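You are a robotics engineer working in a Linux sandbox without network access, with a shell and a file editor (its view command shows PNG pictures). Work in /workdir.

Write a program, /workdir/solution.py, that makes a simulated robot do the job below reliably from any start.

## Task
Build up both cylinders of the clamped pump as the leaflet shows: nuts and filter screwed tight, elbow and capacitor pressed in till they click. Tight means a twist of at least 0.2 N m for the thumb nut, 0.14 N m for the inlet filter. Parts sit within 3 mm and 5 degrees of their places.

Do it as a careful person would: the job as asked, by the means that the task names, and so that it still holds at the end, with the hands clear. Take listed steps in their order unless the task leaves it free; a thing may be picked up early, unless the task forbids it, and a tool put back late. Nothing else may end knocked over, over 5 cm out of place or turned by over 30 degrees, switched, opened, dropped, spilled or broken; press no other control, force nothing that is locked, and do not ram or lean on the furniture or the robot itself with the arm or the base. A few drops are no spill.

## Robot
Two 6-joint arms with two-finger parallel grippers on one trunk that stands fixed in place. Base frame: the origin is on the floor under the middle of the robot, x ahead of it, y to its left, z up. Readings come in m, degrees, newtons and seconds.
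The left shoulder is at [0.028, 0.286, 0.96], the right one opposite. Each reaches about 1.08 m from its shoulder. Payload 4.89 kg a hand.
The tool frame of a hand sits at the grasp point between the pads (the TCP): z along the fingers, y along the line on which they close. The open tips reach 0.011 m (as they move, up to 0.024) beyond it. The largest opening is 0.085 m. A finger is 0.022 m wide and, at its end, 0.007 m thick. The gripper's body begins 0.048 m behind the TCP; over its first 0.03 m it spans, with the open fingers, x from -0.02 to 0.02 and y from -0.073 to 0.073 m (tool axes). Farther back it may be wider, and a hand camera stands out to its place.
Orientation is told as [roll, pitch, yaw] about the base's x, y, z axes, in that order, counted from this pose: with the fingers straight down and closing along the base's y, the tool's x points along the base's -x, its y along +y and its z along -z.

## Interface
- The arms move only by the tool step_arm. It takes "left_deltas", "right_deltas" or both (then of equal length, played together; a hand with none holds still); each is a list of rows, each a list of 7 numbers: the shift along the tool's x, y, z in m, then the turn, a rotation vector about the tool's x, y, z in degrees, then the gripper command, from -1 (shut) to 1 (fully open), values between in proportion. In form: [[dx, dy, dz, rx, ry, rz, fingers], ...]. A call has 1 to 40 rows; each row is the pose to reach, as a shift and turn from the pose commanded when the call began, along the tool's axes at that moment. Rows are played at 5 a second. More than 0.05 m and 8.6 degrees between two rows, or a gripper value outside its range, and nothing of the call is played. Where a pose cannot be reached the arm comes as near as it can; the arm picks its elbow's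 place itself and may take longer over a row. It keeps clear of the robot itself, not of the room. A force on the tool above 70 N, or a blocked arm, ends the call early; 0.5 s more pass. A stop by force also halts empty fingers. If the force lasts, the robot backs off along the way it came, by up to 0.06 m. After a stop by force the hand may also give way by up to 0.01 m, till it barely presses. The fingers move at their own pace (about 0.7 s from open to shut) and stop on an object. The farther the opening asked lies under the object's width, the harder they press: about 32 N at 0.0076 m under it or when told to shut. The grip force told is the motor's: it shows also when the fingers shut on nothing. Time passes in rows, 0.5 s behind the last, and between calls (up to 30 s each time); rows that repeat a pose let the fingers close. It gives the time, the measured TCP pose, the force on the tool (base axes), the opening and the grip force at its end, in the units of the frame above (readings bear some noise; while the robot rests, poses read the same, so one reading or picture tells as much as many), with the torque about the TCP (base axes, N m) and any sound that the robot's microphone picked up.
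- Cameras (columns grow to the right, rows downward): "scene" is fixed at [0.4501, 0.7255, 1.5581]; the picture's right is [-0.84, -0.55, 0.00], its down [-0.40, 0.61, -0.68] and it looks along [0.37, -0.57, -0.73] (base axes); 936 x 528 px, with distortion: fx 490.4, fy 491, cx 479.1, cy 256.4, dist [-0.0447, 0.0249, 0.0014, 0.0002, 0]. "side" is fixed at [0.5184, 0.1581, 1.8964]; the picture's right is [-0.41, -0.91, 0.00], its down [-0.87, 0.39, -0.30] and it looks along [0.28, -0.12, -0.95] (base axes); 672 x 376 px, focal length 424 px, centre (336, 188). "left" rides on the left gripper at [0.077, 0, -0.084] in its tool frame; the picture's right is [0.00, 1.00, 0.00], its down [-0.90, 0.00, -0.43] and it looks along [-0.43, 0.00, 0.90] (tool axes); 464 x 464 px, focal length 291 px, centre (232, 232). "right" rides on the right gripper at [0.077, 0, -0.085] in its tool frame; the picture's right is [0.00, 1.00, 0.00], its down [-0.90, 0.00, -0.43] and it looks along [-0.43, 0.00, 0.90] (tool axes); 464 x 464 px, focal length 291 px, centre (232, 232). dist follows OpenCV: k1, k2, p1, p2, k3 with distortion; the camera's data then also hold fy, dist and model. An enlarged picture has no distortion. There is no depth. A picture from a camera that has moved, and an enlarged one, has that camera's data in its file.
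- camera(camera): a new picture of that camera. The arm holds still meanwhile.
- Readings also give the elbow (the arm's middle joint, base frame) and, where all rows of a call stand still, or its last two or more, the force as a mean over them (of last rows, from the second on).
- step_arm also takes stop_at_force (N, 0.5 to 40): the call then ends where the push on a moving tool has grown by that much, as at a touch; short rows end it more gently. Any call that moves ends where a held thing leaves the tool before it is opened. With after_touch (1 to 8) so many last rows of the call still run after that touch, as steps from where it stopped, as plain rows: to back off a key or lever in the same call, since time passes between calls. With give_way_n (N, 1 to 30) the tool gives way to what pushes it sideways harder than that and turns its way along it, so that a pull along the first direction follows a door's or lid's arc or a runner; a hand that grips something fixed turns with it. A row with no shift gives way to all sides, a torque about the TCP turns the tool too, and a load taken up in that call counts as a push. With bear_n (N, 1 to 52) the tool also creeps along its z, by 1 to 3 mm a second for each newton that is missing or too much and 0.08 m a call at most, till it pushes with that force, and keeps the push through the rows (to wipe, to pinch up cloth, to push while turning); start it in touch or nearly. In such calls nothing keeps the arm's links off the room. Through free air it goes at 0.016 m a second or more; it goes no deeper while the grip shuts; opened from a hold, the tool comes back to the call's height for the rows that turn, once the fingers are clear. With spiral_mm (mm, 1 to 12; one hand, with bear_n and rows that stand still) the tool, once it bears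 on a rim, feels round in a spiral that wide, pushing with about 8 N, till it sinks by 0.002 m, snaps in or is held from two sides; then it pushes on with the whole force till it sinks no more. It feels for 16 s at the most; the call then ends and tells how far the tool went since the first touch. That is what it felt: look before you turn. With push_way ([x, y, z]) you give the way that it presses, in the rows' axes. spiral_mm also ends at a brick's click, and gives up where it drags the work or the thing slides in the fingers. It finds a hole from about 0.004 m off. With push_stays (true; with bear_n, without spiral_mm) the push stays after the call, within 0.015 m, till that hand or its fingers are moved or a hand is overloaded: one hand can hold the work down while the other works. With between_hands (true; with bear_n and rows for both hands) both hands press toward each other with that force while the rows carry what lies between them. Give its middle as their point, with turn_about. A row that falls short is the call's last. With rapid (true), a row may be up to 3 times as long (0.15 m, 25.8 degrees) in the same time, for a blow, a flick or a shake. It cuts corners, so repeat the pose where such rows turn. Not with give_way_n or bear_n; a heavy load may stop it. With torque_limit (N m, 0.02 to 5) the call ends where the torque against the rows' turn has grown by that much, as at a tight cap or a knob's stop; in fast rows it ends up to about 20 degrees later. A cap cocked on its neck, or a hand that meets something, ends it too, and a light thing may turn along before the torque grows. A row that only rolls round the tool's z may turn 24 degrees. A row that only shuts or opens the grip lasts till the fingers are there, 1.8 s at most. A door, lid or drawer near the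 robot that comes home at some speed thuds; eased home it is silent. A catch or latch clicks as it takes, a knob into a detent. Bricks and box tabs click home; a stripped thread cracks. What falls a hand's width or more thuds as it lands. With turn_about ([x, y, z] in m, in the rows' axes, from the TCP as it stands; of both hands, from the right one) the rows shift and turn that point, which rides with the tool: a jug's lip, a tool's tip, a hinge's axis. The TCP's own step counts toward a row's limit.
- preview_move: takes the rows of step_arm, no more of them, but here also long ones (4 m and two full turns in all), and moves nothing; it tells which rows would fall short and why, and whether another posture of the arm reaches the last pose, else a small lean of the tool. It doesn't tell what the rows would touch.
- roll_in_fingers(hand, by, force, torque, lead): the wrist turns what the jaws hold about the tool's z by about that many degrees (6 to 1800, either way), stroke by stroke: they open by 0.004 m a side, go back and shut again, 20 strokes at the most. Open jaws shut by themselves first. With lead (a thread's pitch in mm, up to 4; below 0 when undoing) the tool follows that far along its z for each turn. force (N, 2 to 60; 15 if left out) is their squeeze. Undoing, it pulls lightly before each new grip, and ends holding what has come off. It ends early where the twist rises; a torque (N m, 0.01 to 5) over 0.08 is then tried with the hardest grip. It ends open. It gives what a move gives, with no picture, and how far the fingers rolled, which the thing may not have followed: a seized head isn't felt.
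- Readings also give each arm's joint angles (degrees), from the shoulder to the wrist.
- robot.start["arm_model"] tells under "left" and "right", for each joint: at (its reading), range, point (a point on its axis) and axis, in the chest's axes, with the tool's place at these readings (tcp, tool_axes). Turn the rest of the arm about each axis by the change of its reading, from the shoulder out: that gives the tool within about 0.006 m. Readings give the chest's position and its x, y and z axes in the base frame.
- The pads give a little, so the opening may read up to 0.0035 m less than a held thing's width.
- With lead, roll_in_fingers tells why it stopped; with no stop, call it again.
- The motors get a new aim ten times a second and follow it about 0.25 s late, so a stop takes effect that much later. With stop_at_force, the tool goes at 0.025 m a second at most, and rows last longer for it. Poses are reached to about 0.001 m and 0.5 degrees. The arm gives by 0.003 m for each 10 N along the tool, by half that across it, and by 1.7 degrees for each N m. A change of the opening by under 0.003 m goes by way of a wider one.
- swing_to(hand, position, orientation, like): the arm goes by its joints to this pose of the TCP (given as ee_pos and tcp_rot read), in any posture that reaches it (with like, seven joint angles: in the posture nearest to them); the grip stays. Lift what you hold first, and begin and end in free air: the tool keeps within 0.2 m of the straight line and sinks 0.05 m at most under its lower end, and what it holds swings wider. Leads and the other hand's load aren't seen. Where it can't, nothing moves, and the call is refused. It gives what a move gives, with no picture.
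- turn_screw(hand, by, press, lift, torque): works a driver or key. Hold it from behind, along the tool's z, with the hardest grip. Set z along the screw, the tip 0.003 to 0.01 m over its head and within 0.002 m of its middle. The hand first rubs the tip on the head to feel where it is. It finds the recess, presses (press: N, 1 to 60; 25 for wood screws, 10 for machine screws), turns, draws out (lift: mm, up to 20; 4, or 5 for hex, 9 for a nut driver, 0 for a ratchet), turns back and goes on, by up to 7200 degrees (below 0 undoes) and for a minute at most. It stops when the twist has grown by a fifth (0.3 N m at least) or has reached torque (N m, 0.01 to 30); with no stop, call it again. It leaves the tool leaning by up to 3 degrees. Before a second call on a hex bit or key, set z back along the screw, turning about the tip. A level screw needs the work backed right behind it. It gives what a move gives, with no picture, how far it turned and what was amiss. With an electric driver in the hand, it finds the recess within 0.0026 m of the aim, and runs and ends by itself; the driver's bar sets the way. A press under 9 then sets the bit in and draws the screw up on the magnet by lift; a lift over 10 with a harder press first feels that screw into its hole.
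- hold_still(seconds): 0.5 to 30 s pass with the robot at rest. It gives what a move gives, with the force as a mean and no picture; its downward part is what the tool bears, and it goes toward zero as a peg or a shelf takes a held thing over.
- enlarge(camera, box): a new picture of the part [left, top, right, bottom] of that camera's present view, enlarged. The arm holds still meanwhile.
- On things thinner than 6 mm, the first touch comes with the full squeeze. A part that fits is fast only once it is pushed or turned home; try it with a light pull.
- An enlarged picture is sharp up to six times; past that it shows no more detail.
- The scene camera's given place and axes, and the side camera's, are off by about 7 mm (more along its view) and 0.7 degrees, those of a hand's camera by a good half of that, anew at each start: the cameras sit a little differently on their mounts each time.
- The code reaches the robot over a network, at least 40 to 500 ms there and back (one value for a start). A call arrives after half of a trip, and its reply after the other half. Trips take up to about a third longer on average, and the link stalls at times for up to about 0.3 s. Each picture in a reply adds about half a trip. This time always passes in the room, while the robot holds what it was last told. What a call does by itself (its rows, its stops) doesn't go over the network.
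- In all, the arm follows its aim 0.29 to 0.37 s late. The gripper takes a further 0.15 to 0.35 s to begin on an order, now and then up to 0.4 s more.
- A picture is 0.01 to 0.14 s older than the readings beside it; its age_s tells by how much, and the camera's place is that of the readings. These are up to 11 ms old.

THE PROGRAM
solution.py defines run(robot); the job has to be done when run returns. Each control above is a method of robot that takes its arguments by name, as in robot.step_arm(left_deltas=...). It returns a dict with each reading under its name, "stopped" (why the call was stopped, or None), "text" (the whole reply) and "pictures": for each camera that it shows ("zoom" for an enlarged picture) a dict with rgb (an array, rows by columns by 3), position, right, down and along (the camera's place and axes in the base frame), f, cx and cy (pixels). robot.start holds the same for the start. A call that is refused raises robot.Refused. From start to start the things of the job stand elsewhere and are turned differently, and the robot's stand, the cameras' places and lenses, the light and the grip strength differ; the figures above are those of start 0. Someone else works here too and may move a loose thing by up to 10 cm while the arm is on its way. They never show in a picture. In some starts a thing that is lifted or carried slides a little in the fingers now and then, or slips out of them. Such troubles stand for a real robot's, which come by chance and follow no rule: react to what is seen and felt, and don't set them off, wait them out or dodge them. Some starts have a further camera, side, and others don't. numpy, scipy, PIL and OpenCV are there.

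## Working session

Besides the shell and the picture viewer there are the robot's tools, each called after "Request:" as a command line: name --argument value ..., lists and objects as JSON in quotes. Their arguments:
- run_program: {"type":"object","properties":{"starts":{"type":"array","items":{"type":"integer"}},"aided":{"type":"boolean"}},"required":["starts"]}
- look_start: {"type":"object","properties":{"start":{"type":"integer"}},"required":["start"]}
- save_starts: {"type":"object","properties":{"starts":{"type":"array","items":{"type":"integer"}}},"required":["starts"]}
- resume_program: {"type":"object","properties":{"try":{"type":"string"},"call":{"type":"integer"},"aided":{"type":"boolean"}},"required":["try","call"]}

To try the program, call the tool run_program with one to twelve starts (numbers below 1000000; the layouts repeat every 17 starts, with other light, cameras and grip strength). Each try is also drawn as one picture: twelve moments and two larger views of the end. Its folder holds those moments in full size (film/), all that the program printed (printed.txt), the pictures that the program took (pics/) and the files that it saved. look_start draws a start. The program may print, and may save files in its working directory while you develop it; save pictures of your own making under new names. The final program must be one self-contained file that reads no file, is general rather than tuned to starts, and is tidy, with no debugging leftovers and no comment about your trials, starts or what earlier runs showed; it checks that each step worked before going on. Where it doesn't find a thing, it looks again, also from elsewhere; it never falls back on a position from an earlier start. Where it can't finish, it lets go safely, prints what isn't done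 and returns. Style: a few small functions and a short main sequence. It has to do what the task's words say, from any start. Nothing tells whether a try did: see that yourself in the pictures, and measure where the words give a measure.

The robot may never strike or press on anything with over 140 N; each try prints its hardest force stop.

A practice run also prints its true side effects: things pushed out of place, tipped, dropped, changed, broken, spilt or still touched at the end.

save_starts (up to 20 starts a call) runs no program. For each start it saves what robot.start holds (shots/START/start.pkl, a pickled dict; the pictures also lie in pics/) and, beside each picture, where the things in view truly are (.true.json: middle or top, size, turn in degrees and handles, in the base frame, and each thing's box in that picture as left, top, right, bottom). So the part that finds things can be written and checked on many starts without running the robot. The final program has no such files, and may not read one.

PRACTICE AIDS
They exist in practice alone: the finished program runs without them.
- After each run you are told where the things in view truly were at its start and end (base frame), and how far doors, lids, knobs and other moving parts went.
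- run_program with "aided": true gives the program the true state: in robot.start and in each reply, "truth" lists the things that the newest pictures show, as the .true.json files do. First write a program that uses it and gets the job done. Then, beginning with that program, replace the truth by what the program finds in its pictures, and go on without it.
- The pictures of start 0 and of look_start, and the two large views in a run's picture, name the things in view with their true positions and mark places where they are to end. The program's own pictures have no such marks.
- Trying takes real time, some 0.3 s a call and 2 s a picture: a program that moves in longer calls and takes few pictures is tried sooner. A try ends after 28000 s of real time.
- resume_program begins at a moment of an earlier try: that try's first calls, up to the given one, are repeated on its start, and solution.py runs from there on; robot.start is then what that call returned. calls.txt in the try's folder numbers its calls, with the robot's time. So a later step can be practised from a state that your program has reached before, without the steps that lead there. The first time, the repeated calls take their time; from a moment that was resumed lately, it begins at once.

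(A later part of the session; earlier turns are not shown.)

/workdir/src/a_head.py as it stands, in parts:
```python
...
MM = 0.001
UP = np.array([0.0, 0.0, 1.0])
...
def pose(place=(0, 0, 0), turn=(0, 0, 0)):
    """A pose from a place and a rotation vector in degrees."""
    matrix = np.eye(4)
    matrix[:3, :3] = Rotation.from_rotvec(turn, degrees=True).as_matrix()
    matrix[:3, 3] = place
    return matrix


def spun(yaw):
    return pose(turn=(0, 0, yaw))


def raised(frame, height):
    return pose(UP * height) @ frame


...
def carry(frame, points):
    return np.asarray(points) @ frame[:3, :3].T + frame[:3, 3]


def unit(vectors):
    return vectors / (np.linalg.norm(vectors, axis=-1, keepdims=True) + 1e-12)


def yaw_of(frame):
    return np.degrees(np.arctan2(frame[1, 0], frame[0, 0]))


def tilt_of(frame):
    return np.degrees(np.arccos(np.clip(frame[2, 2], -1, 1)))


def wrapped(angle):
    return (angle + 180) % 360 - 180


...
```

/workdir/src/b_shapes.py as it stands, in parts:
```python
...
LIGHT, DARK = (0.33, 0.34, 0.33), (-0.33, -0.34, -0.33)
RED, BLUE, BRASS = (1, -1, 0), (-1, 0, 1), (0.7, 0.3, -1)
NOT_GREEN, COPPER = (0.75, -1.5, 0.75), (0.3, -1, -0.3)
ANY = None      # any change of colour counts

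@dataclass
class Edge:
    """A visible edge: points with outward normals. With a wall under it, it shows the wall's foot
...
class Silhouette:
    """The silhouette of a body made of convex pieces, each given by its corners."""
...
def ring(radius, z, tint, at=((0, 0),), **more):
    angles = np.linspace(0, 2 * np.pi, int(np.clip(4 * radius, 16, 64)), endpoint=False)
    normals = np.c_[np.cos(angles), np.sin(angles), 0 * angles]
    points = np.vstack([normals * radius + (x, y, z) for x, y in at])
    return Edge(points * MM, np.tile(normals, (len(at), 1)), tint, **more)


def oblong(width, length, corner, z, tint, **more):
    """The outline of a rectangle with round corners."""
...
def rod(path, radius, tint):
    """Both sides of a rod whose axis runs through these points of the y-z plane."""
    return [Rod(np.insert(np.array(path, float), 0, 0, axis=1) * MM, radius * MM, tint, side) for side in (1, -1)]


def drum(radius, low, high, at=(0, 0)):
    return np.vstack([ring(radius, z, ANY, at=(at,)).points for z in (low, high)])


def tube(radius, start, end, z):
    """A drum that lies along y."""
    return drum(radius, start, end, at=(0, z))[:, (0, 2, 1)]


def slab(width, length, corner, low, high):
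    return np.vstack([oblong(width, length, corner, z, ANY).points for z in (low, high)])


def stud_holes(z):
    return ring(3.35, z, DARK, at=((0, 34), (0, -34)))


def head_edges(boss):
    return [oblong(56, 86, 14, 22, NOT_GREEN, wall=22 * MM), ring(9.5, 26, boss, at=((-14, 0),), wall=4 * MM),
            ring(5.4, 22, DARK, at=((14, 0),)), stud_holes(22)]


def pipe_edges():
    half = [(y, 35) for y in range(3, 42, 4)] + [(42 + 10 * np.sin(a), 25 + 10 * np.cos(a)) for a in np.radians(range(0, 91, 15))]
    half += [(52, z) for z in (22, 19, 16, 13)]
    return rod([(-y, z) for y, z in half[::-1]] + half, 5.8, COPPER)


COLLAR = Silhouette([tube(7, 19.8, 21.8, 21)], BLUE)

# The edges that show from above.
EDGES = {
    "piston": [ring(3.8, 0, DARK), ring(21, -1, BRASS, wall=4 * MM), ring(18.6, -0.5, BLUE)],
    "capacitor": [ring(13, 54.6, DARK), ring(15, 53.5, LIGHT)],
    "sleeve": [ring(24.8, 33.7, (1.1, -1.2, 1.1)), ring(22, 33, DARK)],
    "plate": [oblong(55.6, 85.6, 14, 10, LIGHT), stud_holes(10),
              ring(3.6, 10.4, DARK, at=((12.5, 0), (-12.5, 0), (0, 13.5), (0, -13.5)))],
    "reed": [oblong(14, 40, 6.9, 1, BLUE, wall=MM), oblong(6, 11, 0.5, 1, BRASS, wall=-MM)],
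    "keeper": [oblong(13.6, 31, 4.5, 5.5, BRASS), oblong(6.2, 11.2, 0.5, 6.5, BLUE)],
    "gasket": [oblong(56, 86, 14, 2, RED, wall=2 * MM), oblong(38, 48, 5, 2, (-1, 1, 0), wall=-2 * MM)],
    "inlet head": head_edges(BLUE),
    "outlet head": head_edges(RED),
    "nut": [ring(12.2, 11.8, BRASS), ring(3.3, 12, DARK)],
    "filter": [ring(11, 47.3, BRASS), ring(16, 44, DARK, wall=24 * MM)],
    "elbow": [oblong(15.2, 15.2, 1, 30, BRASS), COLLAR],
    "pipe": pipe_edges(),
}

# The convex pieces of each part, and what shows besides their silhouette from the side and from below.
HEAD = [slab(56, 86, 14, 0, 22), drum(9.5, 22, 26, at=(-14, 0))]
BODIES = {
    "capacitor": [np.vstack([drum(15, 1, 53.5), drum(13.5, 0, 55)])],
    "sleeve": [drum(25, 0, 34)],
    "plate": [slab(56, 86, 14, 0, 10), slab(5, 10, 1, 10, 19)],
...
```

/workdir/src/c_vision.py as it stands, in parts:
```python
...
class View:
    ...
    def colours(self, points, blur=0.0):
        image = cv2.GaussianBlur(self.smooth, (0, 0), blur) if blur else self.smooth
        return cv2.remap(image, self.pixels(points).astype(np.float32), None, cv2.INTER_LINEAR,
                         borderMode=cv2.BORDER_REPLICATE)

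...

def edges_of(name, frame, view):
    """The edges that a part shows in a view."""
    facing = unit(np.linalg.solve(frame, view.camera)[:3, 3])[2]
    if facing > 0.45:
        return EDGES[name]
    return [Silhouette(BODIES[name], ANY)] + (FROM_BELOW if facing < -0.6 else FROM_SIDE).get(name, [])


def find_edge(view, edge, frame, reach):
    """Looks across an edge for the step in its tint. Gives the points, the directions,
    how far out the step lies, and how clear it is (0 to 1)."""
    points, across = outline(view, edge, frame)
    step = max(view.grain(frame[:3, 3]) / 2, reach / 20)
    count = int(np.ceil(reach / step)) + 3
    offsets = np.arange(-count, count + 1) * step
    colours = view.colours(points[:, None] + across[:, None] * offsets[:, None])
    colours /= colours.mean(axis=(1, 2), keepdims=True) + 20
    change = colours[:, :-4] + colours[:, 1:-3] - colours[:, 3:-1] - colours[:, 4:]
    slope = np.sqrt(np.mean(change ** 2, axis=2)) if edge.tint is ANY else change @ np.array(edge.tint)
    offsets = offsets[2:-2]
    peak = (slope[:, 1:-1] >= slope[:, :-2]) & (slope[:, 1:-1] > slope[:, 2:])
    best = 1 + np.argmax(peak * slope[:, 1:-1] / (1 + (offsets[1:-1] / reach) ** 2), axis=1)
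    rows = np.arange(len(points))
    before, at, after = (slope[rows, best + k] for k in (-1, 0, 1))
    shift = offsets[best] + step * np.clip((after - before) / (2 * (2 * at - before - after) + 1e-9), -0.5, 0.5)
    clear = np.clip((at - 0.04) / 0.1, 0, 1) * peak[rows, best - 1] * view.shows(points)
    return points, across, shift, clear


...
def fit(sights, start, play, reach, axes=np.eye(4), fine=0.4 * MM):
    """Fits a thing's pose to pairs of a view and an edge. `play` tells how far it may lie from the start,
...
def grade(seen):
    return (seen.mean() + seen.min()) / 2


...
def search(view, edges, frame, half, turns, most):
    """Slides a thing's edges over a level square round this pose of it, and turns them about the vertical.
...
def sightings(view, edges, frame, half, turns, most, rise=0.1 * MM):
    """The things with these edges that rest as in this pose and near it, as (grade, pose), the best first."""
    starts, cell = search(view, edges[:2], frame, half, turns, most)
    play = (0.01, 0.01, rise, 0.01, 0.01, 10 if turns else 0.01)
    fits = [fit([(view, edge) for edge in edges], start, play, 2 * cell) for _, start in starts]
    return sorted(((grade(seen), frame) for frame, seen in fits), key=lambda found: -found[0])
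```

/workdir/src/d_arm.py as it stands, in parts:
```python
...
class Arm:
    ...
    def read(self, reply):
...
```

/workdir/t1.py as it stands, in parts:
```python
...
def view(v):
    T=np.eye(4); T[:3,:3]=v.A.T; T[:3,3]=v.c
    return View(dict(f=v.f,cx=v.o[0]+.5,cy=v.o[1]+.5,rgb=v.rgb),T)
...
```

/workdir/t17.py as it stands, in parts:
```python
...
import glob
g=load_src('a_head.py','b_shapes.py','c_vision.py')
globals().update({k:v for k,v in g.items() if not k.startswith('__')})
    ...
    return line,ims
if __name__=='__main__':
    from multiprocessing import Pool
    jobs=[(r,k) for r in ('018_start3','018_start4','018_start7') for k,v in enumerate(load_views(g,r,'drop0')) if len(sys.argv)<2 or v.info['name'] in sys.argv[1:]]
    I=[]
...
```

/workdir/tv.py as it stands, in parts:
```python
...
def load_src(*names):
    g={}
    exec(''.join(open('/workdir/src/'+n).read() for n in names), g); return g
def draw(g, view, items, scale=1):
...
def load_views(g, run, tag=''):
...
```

View /workdir/tmp/v.png

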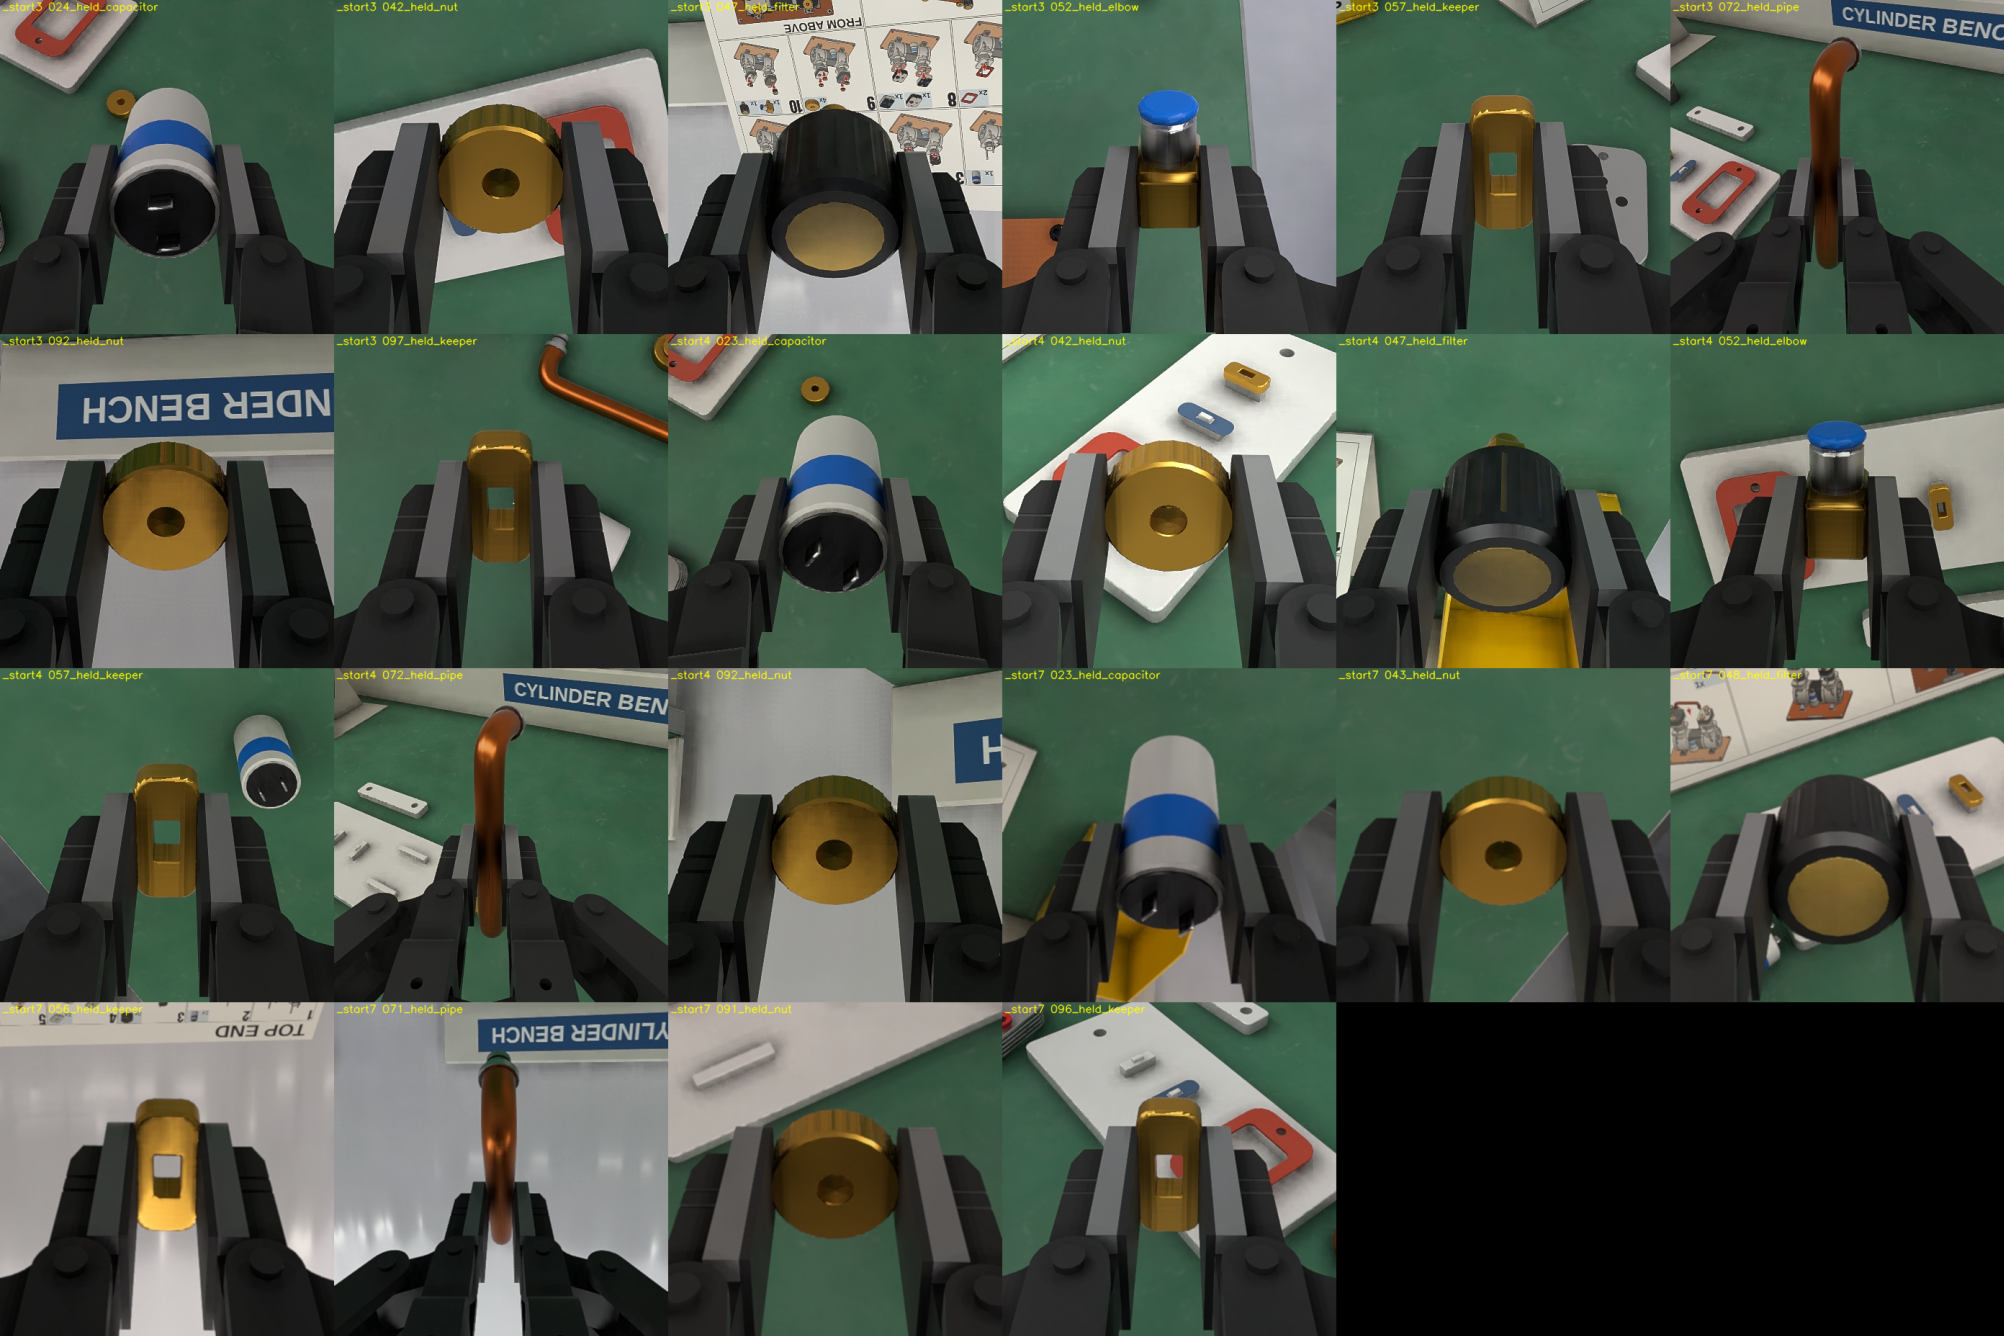

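```bash
cd /workdir && cp -r src old/src_018b && python - <<'E'
s=open('src/b_shapes.py').read()
a=s.index('def stud_holes(z):'); b=s.index('@dataclass\nclass Seat:')
new='''def stud_holes(z):
    return ring(3.35, z, DARK, at=((0, 34), (0, -34)))


def pipe_edges():
    half = [(y, 35) for y in range(3, 42, 4)] + [(42 + 10 * np.sin(a), 25 + 10 * np.cos(a)) for a in np.radians(range(0, 91, 15))]
    half += [(52, z) for z in (22, 19, 16, 13)]
    return rod([(-y, z) for y, z in half[::-1]] + half, 5.8, COPPER)


@dataclass
class Grip:
    """Where fingers close on a part: its width there, the middle between the pads, and how high over
    its foot the tips stay (mm). `turn` takes the line of closing from the part's x to another way."""
    width: float
    middle: tuple
    tips: float
    turn: tuple = (0, 0, 0)
    cost: float = 0.0


@dataclass
class Kind:
    count: int
    size: tuple             # mm
    turns: int              # the turn after which it looks the same, 0 if it is round
    body: list              # its convex pieces
    grips: list
    top: list               # the edges that show from above,
    side: list = ()         # from the side,
    below: list = ()        # and besides those from below
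    lies: list = ()         # the turns from upright in which it may come to rest
    perch: float = 0.0      # how high over the bench it waits, in mm


SIDE, EDGE, OTHER_EDGE, OVER = (90, 0, 0), (0, 90, 0), (0, -90, 0), (180, 0, 0)
CAN = np.vstack([drum(15, 1, 53.5), drum(13.5, 0, 55)])
SLEEVE = [drum(25, 0, 34)]
PLATE = [slab(56, 86, 14, 0, 10), slab(5, 10, 1, 10, 19)]
KEEPER = [slab(14, 32, 4.5, 0, 6)]
HEAD = [slab(56, 86, 14, 0, 22), drum(9.5, 22, 26, at=(-14, 0))]
NUT = [drum(12.4, 3.3, 11.7), drum(7, 0, 3)]
ELBOW = [slab(16, 16, 2.1, 9, 30), drum(4.4, 0, 9), tube(7, 19.8, 21.8, 21)]
FILTER = [np.vstack([drum(16, 20, 44), drum(12, 18, 47)]), drum(7, 9, 18), drum(4.5, 0, 9)]
PIPE = [tube(5.8, -46, 46, 35), *(drum(5.8, 0, 28, at=(0, y)) for y in (52, -52))]
COLLAR = Silhouette(ELBOW[2:], BLUE)
PISTON_EDGES = [ring(3.8, 0, DARK), ring(21, -1, BRASS, wall=4 * MM), ring(18.6, -0.5, BLUE)]


def head_kind(boss):
    return Kind(1, (56, 86, 26), 360, HEAD, [Grip(56, (0, 0, 11), 5)],
                top=[oblong(56, 86, 14, 22, NOT_GREEN, wall=22 * MM), ring(9.5, 26, boss, at=((-14, 0),), wall=4 * MM),
                     ring(5.4, 22, DARK, at=((14, 0),)), stud_holes(22)],
                side=[Silhouette(HEAD, ANY)], below=[stud_holes(0)], lies=[OVER, SIDE, EDGE, OTHER_EDGE])


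KINDS = {
    "capacitor": Kind(
        1, (30, 30, 62), 0, [CAN], [Grip(30, (0, 0, 35), 26), Grip(30, (0, 0, 35), 38, cost=0.7)],
        top=[ring(13, 54.6, DARK), ring(15, 53.5, LIGHT)],
        side=[Silhouette([CAN], ANY), Silhouette([drum(15, 31, 47)], BLUE)], lies=[SIDE]),
    "sleeve": Kind(
        2, (50, 50, 34), 0, SLEEVE, [Grip(50, (0, 0, 17), 8), Grip(50, (0, 0, 17), 19, cost=0.7)],
        top=[ring(24.8, 33.7, (1.1, -1.2, 1.1)), ring(22, 33, DARK)], side=[Silhouette(SLEEVE, ANY)], lies=[SIDE]),
    "plate": Kind(
        2, (56, 86, 10), 180, PLATE, [Grip(56, (0, 0, 5), 2.5)],
        top=[oblong(55.6, 85.6, 14, 10, LIGHT), stud_holes(10),
             ring(3.6, 10.4, DARK, at=((12.5, 0), (-12.5, 0), (0, 13.5), (0, -13.5)))],
        side=[Silhouette(PLATE, ANY)], below=[stud_holes(0)], lies=[OVER, SIDE]),
    "reed": Kind(
        2, (14, 40, 1), 180, [slab(14, 40, 6.9, 0, 1)], [Grip(14, (0, 0, 0), -3.5)],
        top=[oblong(14, 40, 6.9, 1, BLUE, wall=MM), oblong(6, 11, 0.5, 1, BRASS, wall=-MM)], perch=21),
    "keeper": Kind(
        2, (14, 32, 7), 180, KEEPER, [Grip(14, (0, 0, 3), 1), Grip(32, (0, 0, 3), 1, (0, 0, 90), cost=3)],
        top=[oblong(13.6, 31, 4.5, 5.5, BRASS), oblong(6.2, 11.2, 0.5, 6.5, BLUE)],
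        side=[Silhouette(KEEPER, BRASS)], lies=[EDGE], perch=21),
    "gasket": Kind(
        2, (56, 86, 2), 180, [slab(56, 86, 14, 0, 2)], [Grip(56, (0, 0, 1), -3)],
        top=[oblong(56, 86, 14, 2, RED, wall=2 * MM), oblong(38, 48, 5, 2, (-1, 1, 0), wall=-2 * MM)], perch=21),
    "inlet head": head_kind(BLUE),
    "outlet head": head_kind(RED),
    "nut": Kind(
        4, (25, 25, 12), 0, NUT, [Grip(25, (0, 0, 7.5), 4.5)],
        top=[ring(12.2, 11.8, BRASS), ring(3.3, 12, DARK)],
        side=[Silhouette(NUT, BRASS)], below=[ring(3.3, 0, DARK)], lies=[OVER, SIDE]),
    "elbow": Kind(
        1, (16, 45, 30), 360, ELBOW,
        [Grip(16, (0, 0, 20), 13), Grip(16, (0, 0, 20), 19, cost=0.5), Grip(30, (0, 7, 20), 10.5, (0, 0, 90), cost=1)],
        top=[oblong(15.2, 15.2, 1, 30, BRASS), COLLAR],
        side=[Silhouette(ELBOW[:2], BRASS), COLLAR], lies=[EDGE, OTHER_EDGE, SIDE, OVER]),
    "filter": Kind(
        1, (32, 32, 47), 0, FILTER, [Grip(32, (0, 0, 32), 23)],
        top=[ring(11, 47.3, BRASS), ring(16, 44, DARK, wall=24 * MM)],
        side=[Silhouette(FILTER[:1], DARK), Silhouette(FILTER[1:], BRASS)], lies=[SIDE, OVER]),
    "pipe": Kind(
        1, (12, 118, 41), 180, PIPE, [Grip(12, (0, 0, 35), 26, (0, roll, 0)) for roll in range(-90, 91, 10)],
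        top=pipe_edges(), lies=[EDGE]),
}


'''
s=s[:a]+new+s[b:]
open('src/b_shapes.py','w').write(s)
s=open('src/c_vision.py').read()
a=s.index('def edges_of('); b=s.index('def find_edge(')
s=s[:a]+'''def edges_of(name, frame, view):
    """The edges that a part shows in a view."""
    kind, facing = KINDS[name], unit(np.linalg.solve(frame, view.camera)[:3, 3])[2]
    if facing > 0.45 or not kind.side:
        return kind.top
    return [*kind.side, *kind.below] if facing < -0.6 else kind.side


'''+s[b:]
s=s.replace("play = (0.01, 0.01, rise, 0.01, 0.01, 10 if turns else 0.01)","play = (0.01, 0.01, rise, 0.01, 0.01, 10)")
open('src/c_vision.py','w').write(s)
E
cat > t18.py <<'E'
from tv import *
g=load_src('a_head.py','b_shapes.py','c_vision.py')
globals().update({k:v for k,v in g.items() if not k.startswith('__')})
np.set_printoptions(suppress=True,linewidth=200,precision=2)
ims=[]
def resting(name,turn):
    frame=pose(turn=turn)
    return raised(frame,-carry(frame,np.vstack(KINDS[name].body))[:,2].min())
for r,nm in (('018_start4','pipe'),('018_start7','pipe'),('018_start7','filter'),('018_start7','elbow')):
    A,B=[[v for v in load_views(g,r,t) if v.info['name']==nm][0] for t in ('drop0','drop1')]
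    c=[]
    for turn in KINDS[nm].lies:
        fr=pose(A.info['spot'])@resting(nm,turn)
        st,cell=search(A,edges_of(nm,fr,A)[:2],fr,0.14,360,3)
        for sc,s in st:
            f,seen=fit([(v,e) for v in (A,B) for e in edges_of(nm,s,v)],s,(0.01,0.01,0.01,10,10,10),2*cell)
            c.append((grade(seen),f,seen))
    m,f,seen=max(c,key=lambda o:o[0])
    T=A.info['truth']; T=T.get('things',[]) if isinstance(T,dict) else T
    print(r,nm,m,seen,tilt_of(f),carry(f,np.vstack(KINDS[nm].body))[:,2].min()-0.72,[carry(np.linalg.inv(f),t['centre'])*1e3 for t in T if nm in t['name']],[t for t in T if nm in t['name']])
    # rectified in the part's y-z plane
    k=7; ys=np.arange(-66,66,1/k); zs=np.arange(55,-11,-1/k)
    if nm!='pipe': k=14; ys=np.arange(-33,33,1/k); zs=np.arange(55,-11,-1/k)
    G=np.stack(np.broadcast_arrays(0*ys[None,:],ys[None,:],zs[:,None]),-1)*MM
    im=A.colours(carry(f,G)).clip(0,255).astype(np.uint8).copy()
    for y in range(-60,61,10): 
        u=int((y-ys[0])*k); cv2.line(im,(u,0),(u,im.shape[0]),(255,255,255),1); cv2.putText(im,str(y),(u+2,12),0,0.4,(255,255,0))
    for z in range(-10,51,10):
        u=int((zs[0]-z)*k); cv2.line(im,(0,u),(im.shape[1],u),(255,255,255),1); cv2.putText(im,str(z),(2,u-2),0,0.4,(255,255,0))
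    ims.append(im)
cv2.imwrite('tmp/v.png',np.vstack([np.hstack(ims[:2]),np.hstack(ims[2:])])[...,::-1])
E
OMP_NUM_THREADS=1 python t18.py
```

```text
018_start4 pipe 0.5242803565934718 [0.65 0.45 0.71 0.58] 90.37012012273661 -0.006869145672587562 [array([-7.77, -8.84, 46.28])] [{'name': 'cross pipe', 'centre': [0.834, -0.528, 0.727], 'size': [0.118, 0.015, 0.04], 'yaw': -105.0, 'tilt': 94, 'foot_top_z': [0.718, 0.735]}]
018_start7 pipe 0.6700825462284066 [0.74 0.76 0.68 0.63] 86.70942924509306 -0.004630294932220114 [array([-2.08,  4.1 , 21.36])] [{'name': 'cross pipe', 'centre': [0.904, -0.369, 0.727], 'size': [0.118, 0.015, 0.04], 'yaw': 151.0, 'tilt': 94, 'foot_top_z': [0.718, 0.735]}]
018_start7 filter 0.3852405883007274 [0.88 0.2  0.79 0.44] 86.0023910380513 0.00048347711804652693 [] []
018_start7 elbow 0.5604523043754859 [0.6  0.91 0.44 0.77] 90.99061087664874 0.0011606271225580445 [] []
```

View /workdir/tmp/v.png

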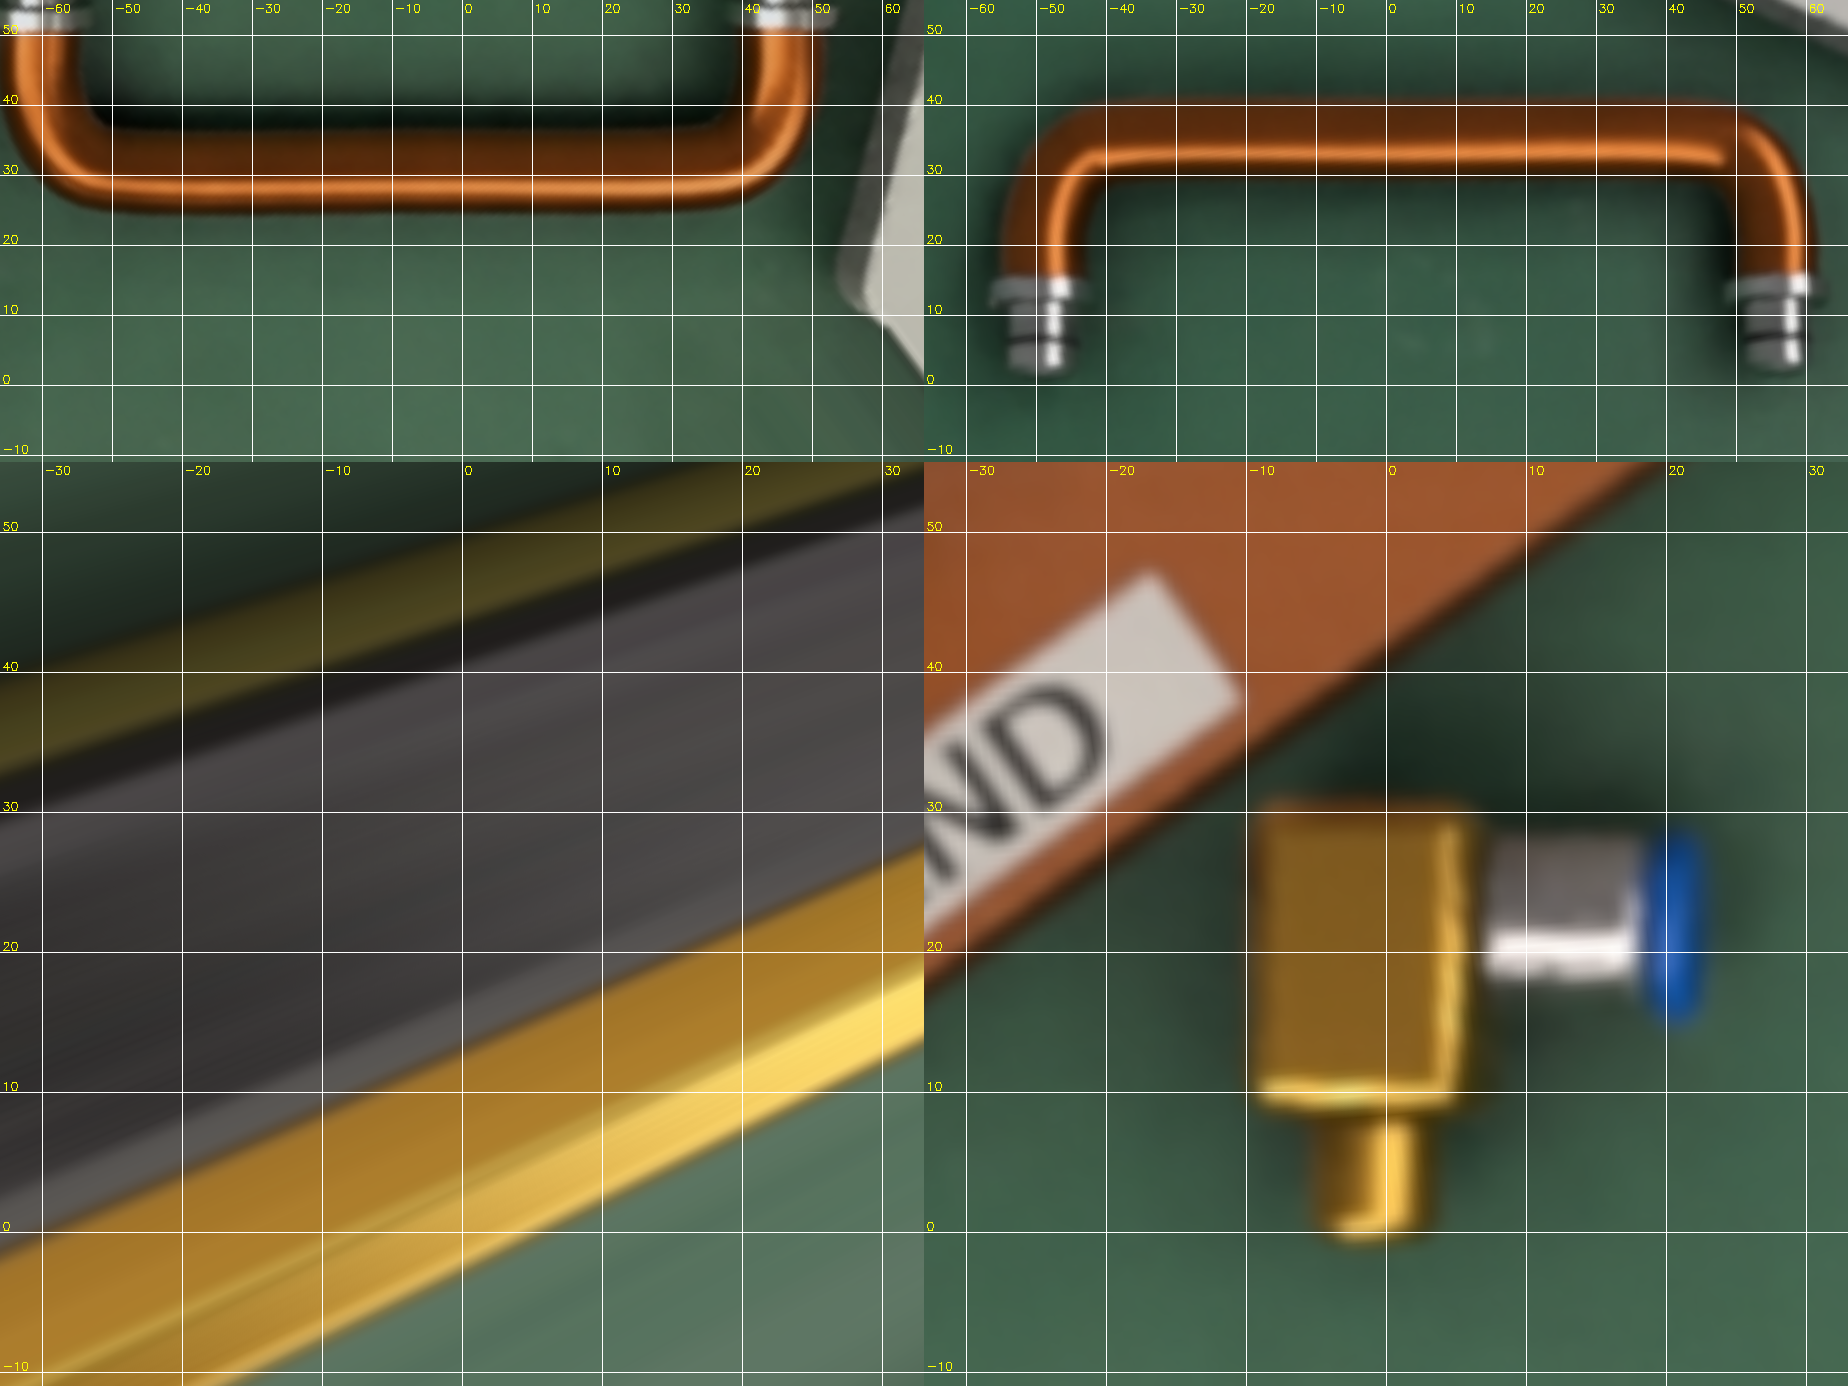

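```bash
cd /workdir && cat > t19.py <<'E'
from tv import *
import glob
src=''.join(open('src/'+n).read() for n in ('a_head.py','b_shapes.py','c_vision.py'))
def variant(chroma,copper):
    s=src
    if chroma: s=s.replace("colours /= colours.mean(axis=(1, 2), keepdims=True) + 20","colours /= colours.mean(axis=2 if edge.tint and abs(sum(edge.tint)) < 0.1 else (1, 2), keepdims=True) + %d"%chroma)
    s=s.replace("(0.3, -1, -0.3)",copper)
    g={}; exec(s,g); return g
np.set_printoptions(suppress=True,linewidth=200,precision=2)
runs=[r.split('/')[-1] for r in sorted(glob.glob('runs/01[78]_*'))]
def one(a):
    g=variant(*a); globals().update({k:v for k,v in g.items() if not k.startswith('__')})
    R={}
    for r in runs:
        for v in load_views(g,r,'spot'):
            i=v.info; nm=i['name']
            if not i['found']: continue
            fr=i['frame']; size=np.hypot(*KINDS[nm].size[:2])/2*MM
            f=sightings(v,KINDS[nm].top,fr,size+0.015,0,2,rise=0.3*MM)
            if not f: R.setdefault(nm,[]).append((0,np.nan,np.nan,np.nan)); continue
            m,f=f[0]
            T=i.get('truth') or []; T=T.get('things',[]) if isinstance(T,dict) else T
            tt=[t for t in T if np.linalg.norm(np.array(t['centre'][:2])-fr[:2,3])<0.012 and nm.split()[-1] in t['name'].split()[-1]]
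            ref=np.array(tt[0]['centre']) if tt else fr[:3,3]
            d=f[:3,3]-ref; to=unit((v.camera[:3,3]-ref)*(1,1,0))
            R.setdefault(nm,[]).append((m,d@to*1e3,d@np.cross(UP,to)*1e3,abs(wrapped((yaw_of(f)-(tt[0]['yaw'] if tt else yaw_of(fr)))*4)/4) if KINDS[nm].turns else 0))
    return a,R
if __name__=='__main__':
    from multiprocessing import Pool
    with Pool(2) as p:
        for a,R in p.imap(one,[(0,"(0.3, -1, -0.3)"),(20,"(1, -1, 0)"),(5,"(1, -1, 0)"),(50,"(1, -1, 0)")]):
            print(a)
            for nm,x in R.items():
                x=np.array(x); print('  %-11s n%d grade mean %.2f min %.2f | toward cam %.2f+-%.2f  side %.2f+-%.2f yaw %.1f'%(nm,len(x),x[:,0].mean(),x[:,0].min(),np.nanmean(x[:,1]),np.nanstd(x[:,1]),np.nanmean(x[:,2]),np.nanstd(x[:,2]),np.nanmax(x[:,3])))
E
OMP_NUM_THREADS=1 python t19.py
```

```text
(0, '(0.3, -1, -0.3)')
  capacitor   n9 grade mean 0.98 min 0.98 | toward cam -0.34+-0.56  side -0.06+-0.64 yaw 0.0
  sleeve      n20 grade mean 0.98 min 0.89 | toward cam 0.09+-0.43  side -0.06+-0.30 yaw 0.0
  plate       n16 grade mean 0.94 min 0.80 | toward cam 0.22+-0.35  side -0.08+-0.34 yaw 0.6
  reed        n11 grade mean 0.99 min 0.88 | toward cam 0.25+-0.35  side 0.09+-0.39 yaw 0.4
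  keeper      n12 grade mean 0.87 min 0.83 | toward cam -0.04+-0.34  side 0.16+-0.30 yaw 1.0
  gasket      n9 grade mean 0.87 min 0.83 | toward cam 0.08+-0.47  side -0.03+-0.33 yaw 0.4
  inlet head  n6 grade mean 0.89 min 0.83 | toward cam 0.10+-0.37  side 0.06+-0.33 yaw 0.5
  outlet head n6 grade mean 0.68 min 0.59 | toward cam 0.33+-0.36  side -0.07+-0.30 yaw 0.3
  nut         n20 grade mean 0.95 min 0.63 | toward cam 0.53+-0.42  side 0.11+-0.35 yaw 0.0
  elbow       n5 grade mean 0.73 min 0.67 | toward cam -0.11+-0.60  side -0.09+-0.54 yaw 0.7
  filter      n6 grade mean 0.94 min 0.88 | toward cam 0.40+-1.18  side -0.03+-0.48 yaw 0.0
  pipe        n5 grade mean 0.85 min 0.70 | toward cam 3.26+-2.62  side 0.75+-1.46 yaw 0.3
(20, '(1, -1, 0)')
  capacitor   n9 grade mean 0.98 min 0.98 | toward cam -0.34+-0.56  side -0.06+-0.64 yaw 0.0
  sleeve      n20 grade mean 0.98 min 0.89 | toward cam 0.09+-0.43  side -0.06+-0.30 yaw 0.0
  plate       n16 grade mean 0.94 min 0.80 | toward cam 0.22+-0.35  side -0.08+-0.34 yaw 0.6
  reed        n11 grade mean 0.98 min 0.87 | toward cam 0.27+-0.37  side 0.10+-0.39 yaw 0.5
  keeper      n12 grade mean 0.88 min 0.76 | toward cam -0.41+-0.35  side 0.19+-0.28 yaw 0.8
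  gasket      n9 grade mean 0.79 min 0.58 | toward cam -0.03+-0.47  side -0.04+-0.33 yaw 0.4
  inlet head  n6 grade mean 0.64 min 0.49 | toward cam 0.11+-0.34  side 0.07+-0.31 yaw 0.5
  outlet head n6 grade mean 0.72 min 0.63 | toward cam 0.33+-0.34  side -0.05+-0.27 yaw 0.4
  nut         n20 grade mean 0.86 min 0.64 | toward cam 0.40+-0.42  side 0.10+-0.32 yaw 0.0
  elbow       n5 grade mean 0.75 min 0.63 | toward cam -0.21+-0.55  side -0.08+-0.59 yaw 1.3
  filter      n6 grade mean 0.89 min 0.82 | toward cam 0.39+-1.18  side -0.04+-0.48 yaw 0.0
  pipe        n5 grade mean 0.82 min 0.73 | toward cam 2.32+-0.71  side 0.21+-0.54 yaw 0.2
(5, '(1, -1, 0)')
  capacitor   n9 grade mean 0.98 min 0.98 | toward cam -0.34+-0.56  side -0.06+-0.64 yaw 0.0
  sleeve      n20 grade mean 0.98 min 0.90 | toward cam 0.09+-0.43  side -0.06+-0.30 yaw 0.0
  plate       n16 grade mean 0.94 min 0.80 | toward cam 0.22+-0.35  side -0.08+-0.34 yaw 0.6
  reed        n11 grade mean 0.98 min 0.87 | toward cam 0.27+-0.37  side 0.10+-0.39 yaw 0.5
  keeper      n12 grade mean 0.84 min 0.77 | toward cam -0.43+-0.35  side 0.18+-0.30 yaw 0.7
  gasket      n9 grade mean 0.79 min 0.58 | toward cam -0.04+-0.47  side -0.04+-0.32 yaw 0.4
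  inlet head  n6 grade mean 0.60 min 0.48 | toward cam 0.13+-0.33  side 0.07+-0.31 yaw 0.5
  outlet head n6 grade mean 0.73 min 0.65 | toward cam 0.33+-0.33  side -0.05+-0.27 yaw 0.4
  nut         n20 grade mean 0.80 min 0.68 | toward cam 0.39+-0.42  side 0.10+-0.32 yaw 0.0
  elbow       n5 grade mean 0.76 min 0.69 | toward cam -0.21+-0.55  side -0.10+-0.57 yaw 1.3
  filter      n6 grade mean 0.86 min 0.75 | toward cam 0.38+-1.18  side -0.04+-0.48 yaw 0.0
  pipe        n5 grade mean 0.78 min 0.68 | toward cam 2.34+-0.70  side 0.21+-0.56 yaw 0.3
(50, '(1, -1, 0)')
  capacitor   n9 grade mean 0.98 min 0.98 | toward cam -0.34+-0.56  side -0.06+-0.64 yaw 0.0
  sleeve      n20 grade mean 0.98 min 0.87 | toward cam 0.09+-0.43  side -0.06+-0.30 yaw 0.0
  plate       n16 grade mean 0.94 min 0.80 | toward cam 0.22+-0.35  side -0.08+-0.34 yaw 0.6
  reed        n11 grade mean 0.98 min 0.87 | toward cam 0.27+-0.36  side 0.10+-0.39 yaw 0.5
  keeper      n12 grade mean 0.85 min 0.71 | toward cam -0.23+-0.45  side 0.17+-0.29 yaw 0.7
  gasket      n9 grade mean 0.81 min 0.64 | toward cam -0.01+-0.47  side -0.04+-0.33 yaw 0.4
  inlet head  n6 grade mean 0.72 min 0.57 | toward cam 0.09+-0.35  side 0.07+-0.32 yaw 0.5
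  outlet head n6 grade mean 0.71 min 0.61 | toward cam 0.33+-0.35  side -0.05+-0.27 yaw 0.4
  nut         n20 grade mean 0.93 min 0.61 | toward cam 0.42+-0.42  side 0.10+-0.32 yaw 0.0
  elbow       n5 grade mean 0.72 min 0.64 | toward cam -0.20+-0.55  side -0.16+-0.50 yaw 0.3
  filter      n6 grade mean 0.93 min 0.87 | toward cam 0.40+-1.18  side -0.04+-0.48 yaw 0.0
  pipe        n5 grade mean 0.83 min 0.76 | toward cam 2.28+-0.73  side 0.21+-0.52 yaw 0.2
```

```bash
cd /workdir && cat > t20.py <<'E'
from tv import *
import glob
s=''.join(open('src/'+n).read() for n in ('a_head.py','b_shapes.py','c_vision.py'))
g={}; exec(s,g); globals().update({k:v for k,v in g.items() if not k.startswith('__')})
ims=[]
for r in [r.split('/')[-1] for r in sorted(glob.glob('runs/01[78]_*'))]:
    for v in load_views(g,r,'spot_pipe'):
        i=v.info
        T=i.get('truth') or []; T=T.get('things',[]) if isinstance(T,dict) else T
        t=[t for t in T if 'pipe' in t['name']][0]; print(t)
        fr=pose((*t['centre'][:2],0.72))@spun(t['yaw']+90)
        ims.append(draw(g,v,[('',KINDS['pipe'].top,fr)],2)[:,232:696])
cv2.imwrite('tmp/v.png',np.hstack(ims[:4])[...,::-1])
E
OMP_NUM_THREADS=1 python t20.py
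```

```text
{'name': 'cross pipe', 'centre': [0.783, -0.423, 0.74], 'size': [0.118, 0.015, 0.04], 'yaw': 82.0, 'tilt': 0, 'foot_top_z': [0.72, 0.76]}
{'name': 'cross pipe', 'centre': [0.987, -0.411, 0.74], 'size': [0.118, 0.015, 0.04], 'yaw': -153.0, 'tilt': 0, 'foot_top_z': [0.72, 0.76]}
{'name': 'cross pipe', 'centre': [1.048, -0.413, 0.74], 'size': [0.118, 0.015, 0.04], 'yaw': -117.0, 'tilt': 0, 'foot_top_z': [0.72, 0.76]}
{'name': 'cross pipe', 'centre': [1.035, -0.227, 0.74], 'size': [0.118, 0.015, 0.04], 'yaw': 89.0, 'tilt': 0, 'foot_top_z': [0.72, 0.76]}
{'name': 'cross pipe', 'centre': [0.963, 0.043, 0.74], 'size': [0.118, 0.015, 0.04], 'yaw': -156.0, 'tilt': 0, 'foot_top_z': [0.72, 0.76]}
```

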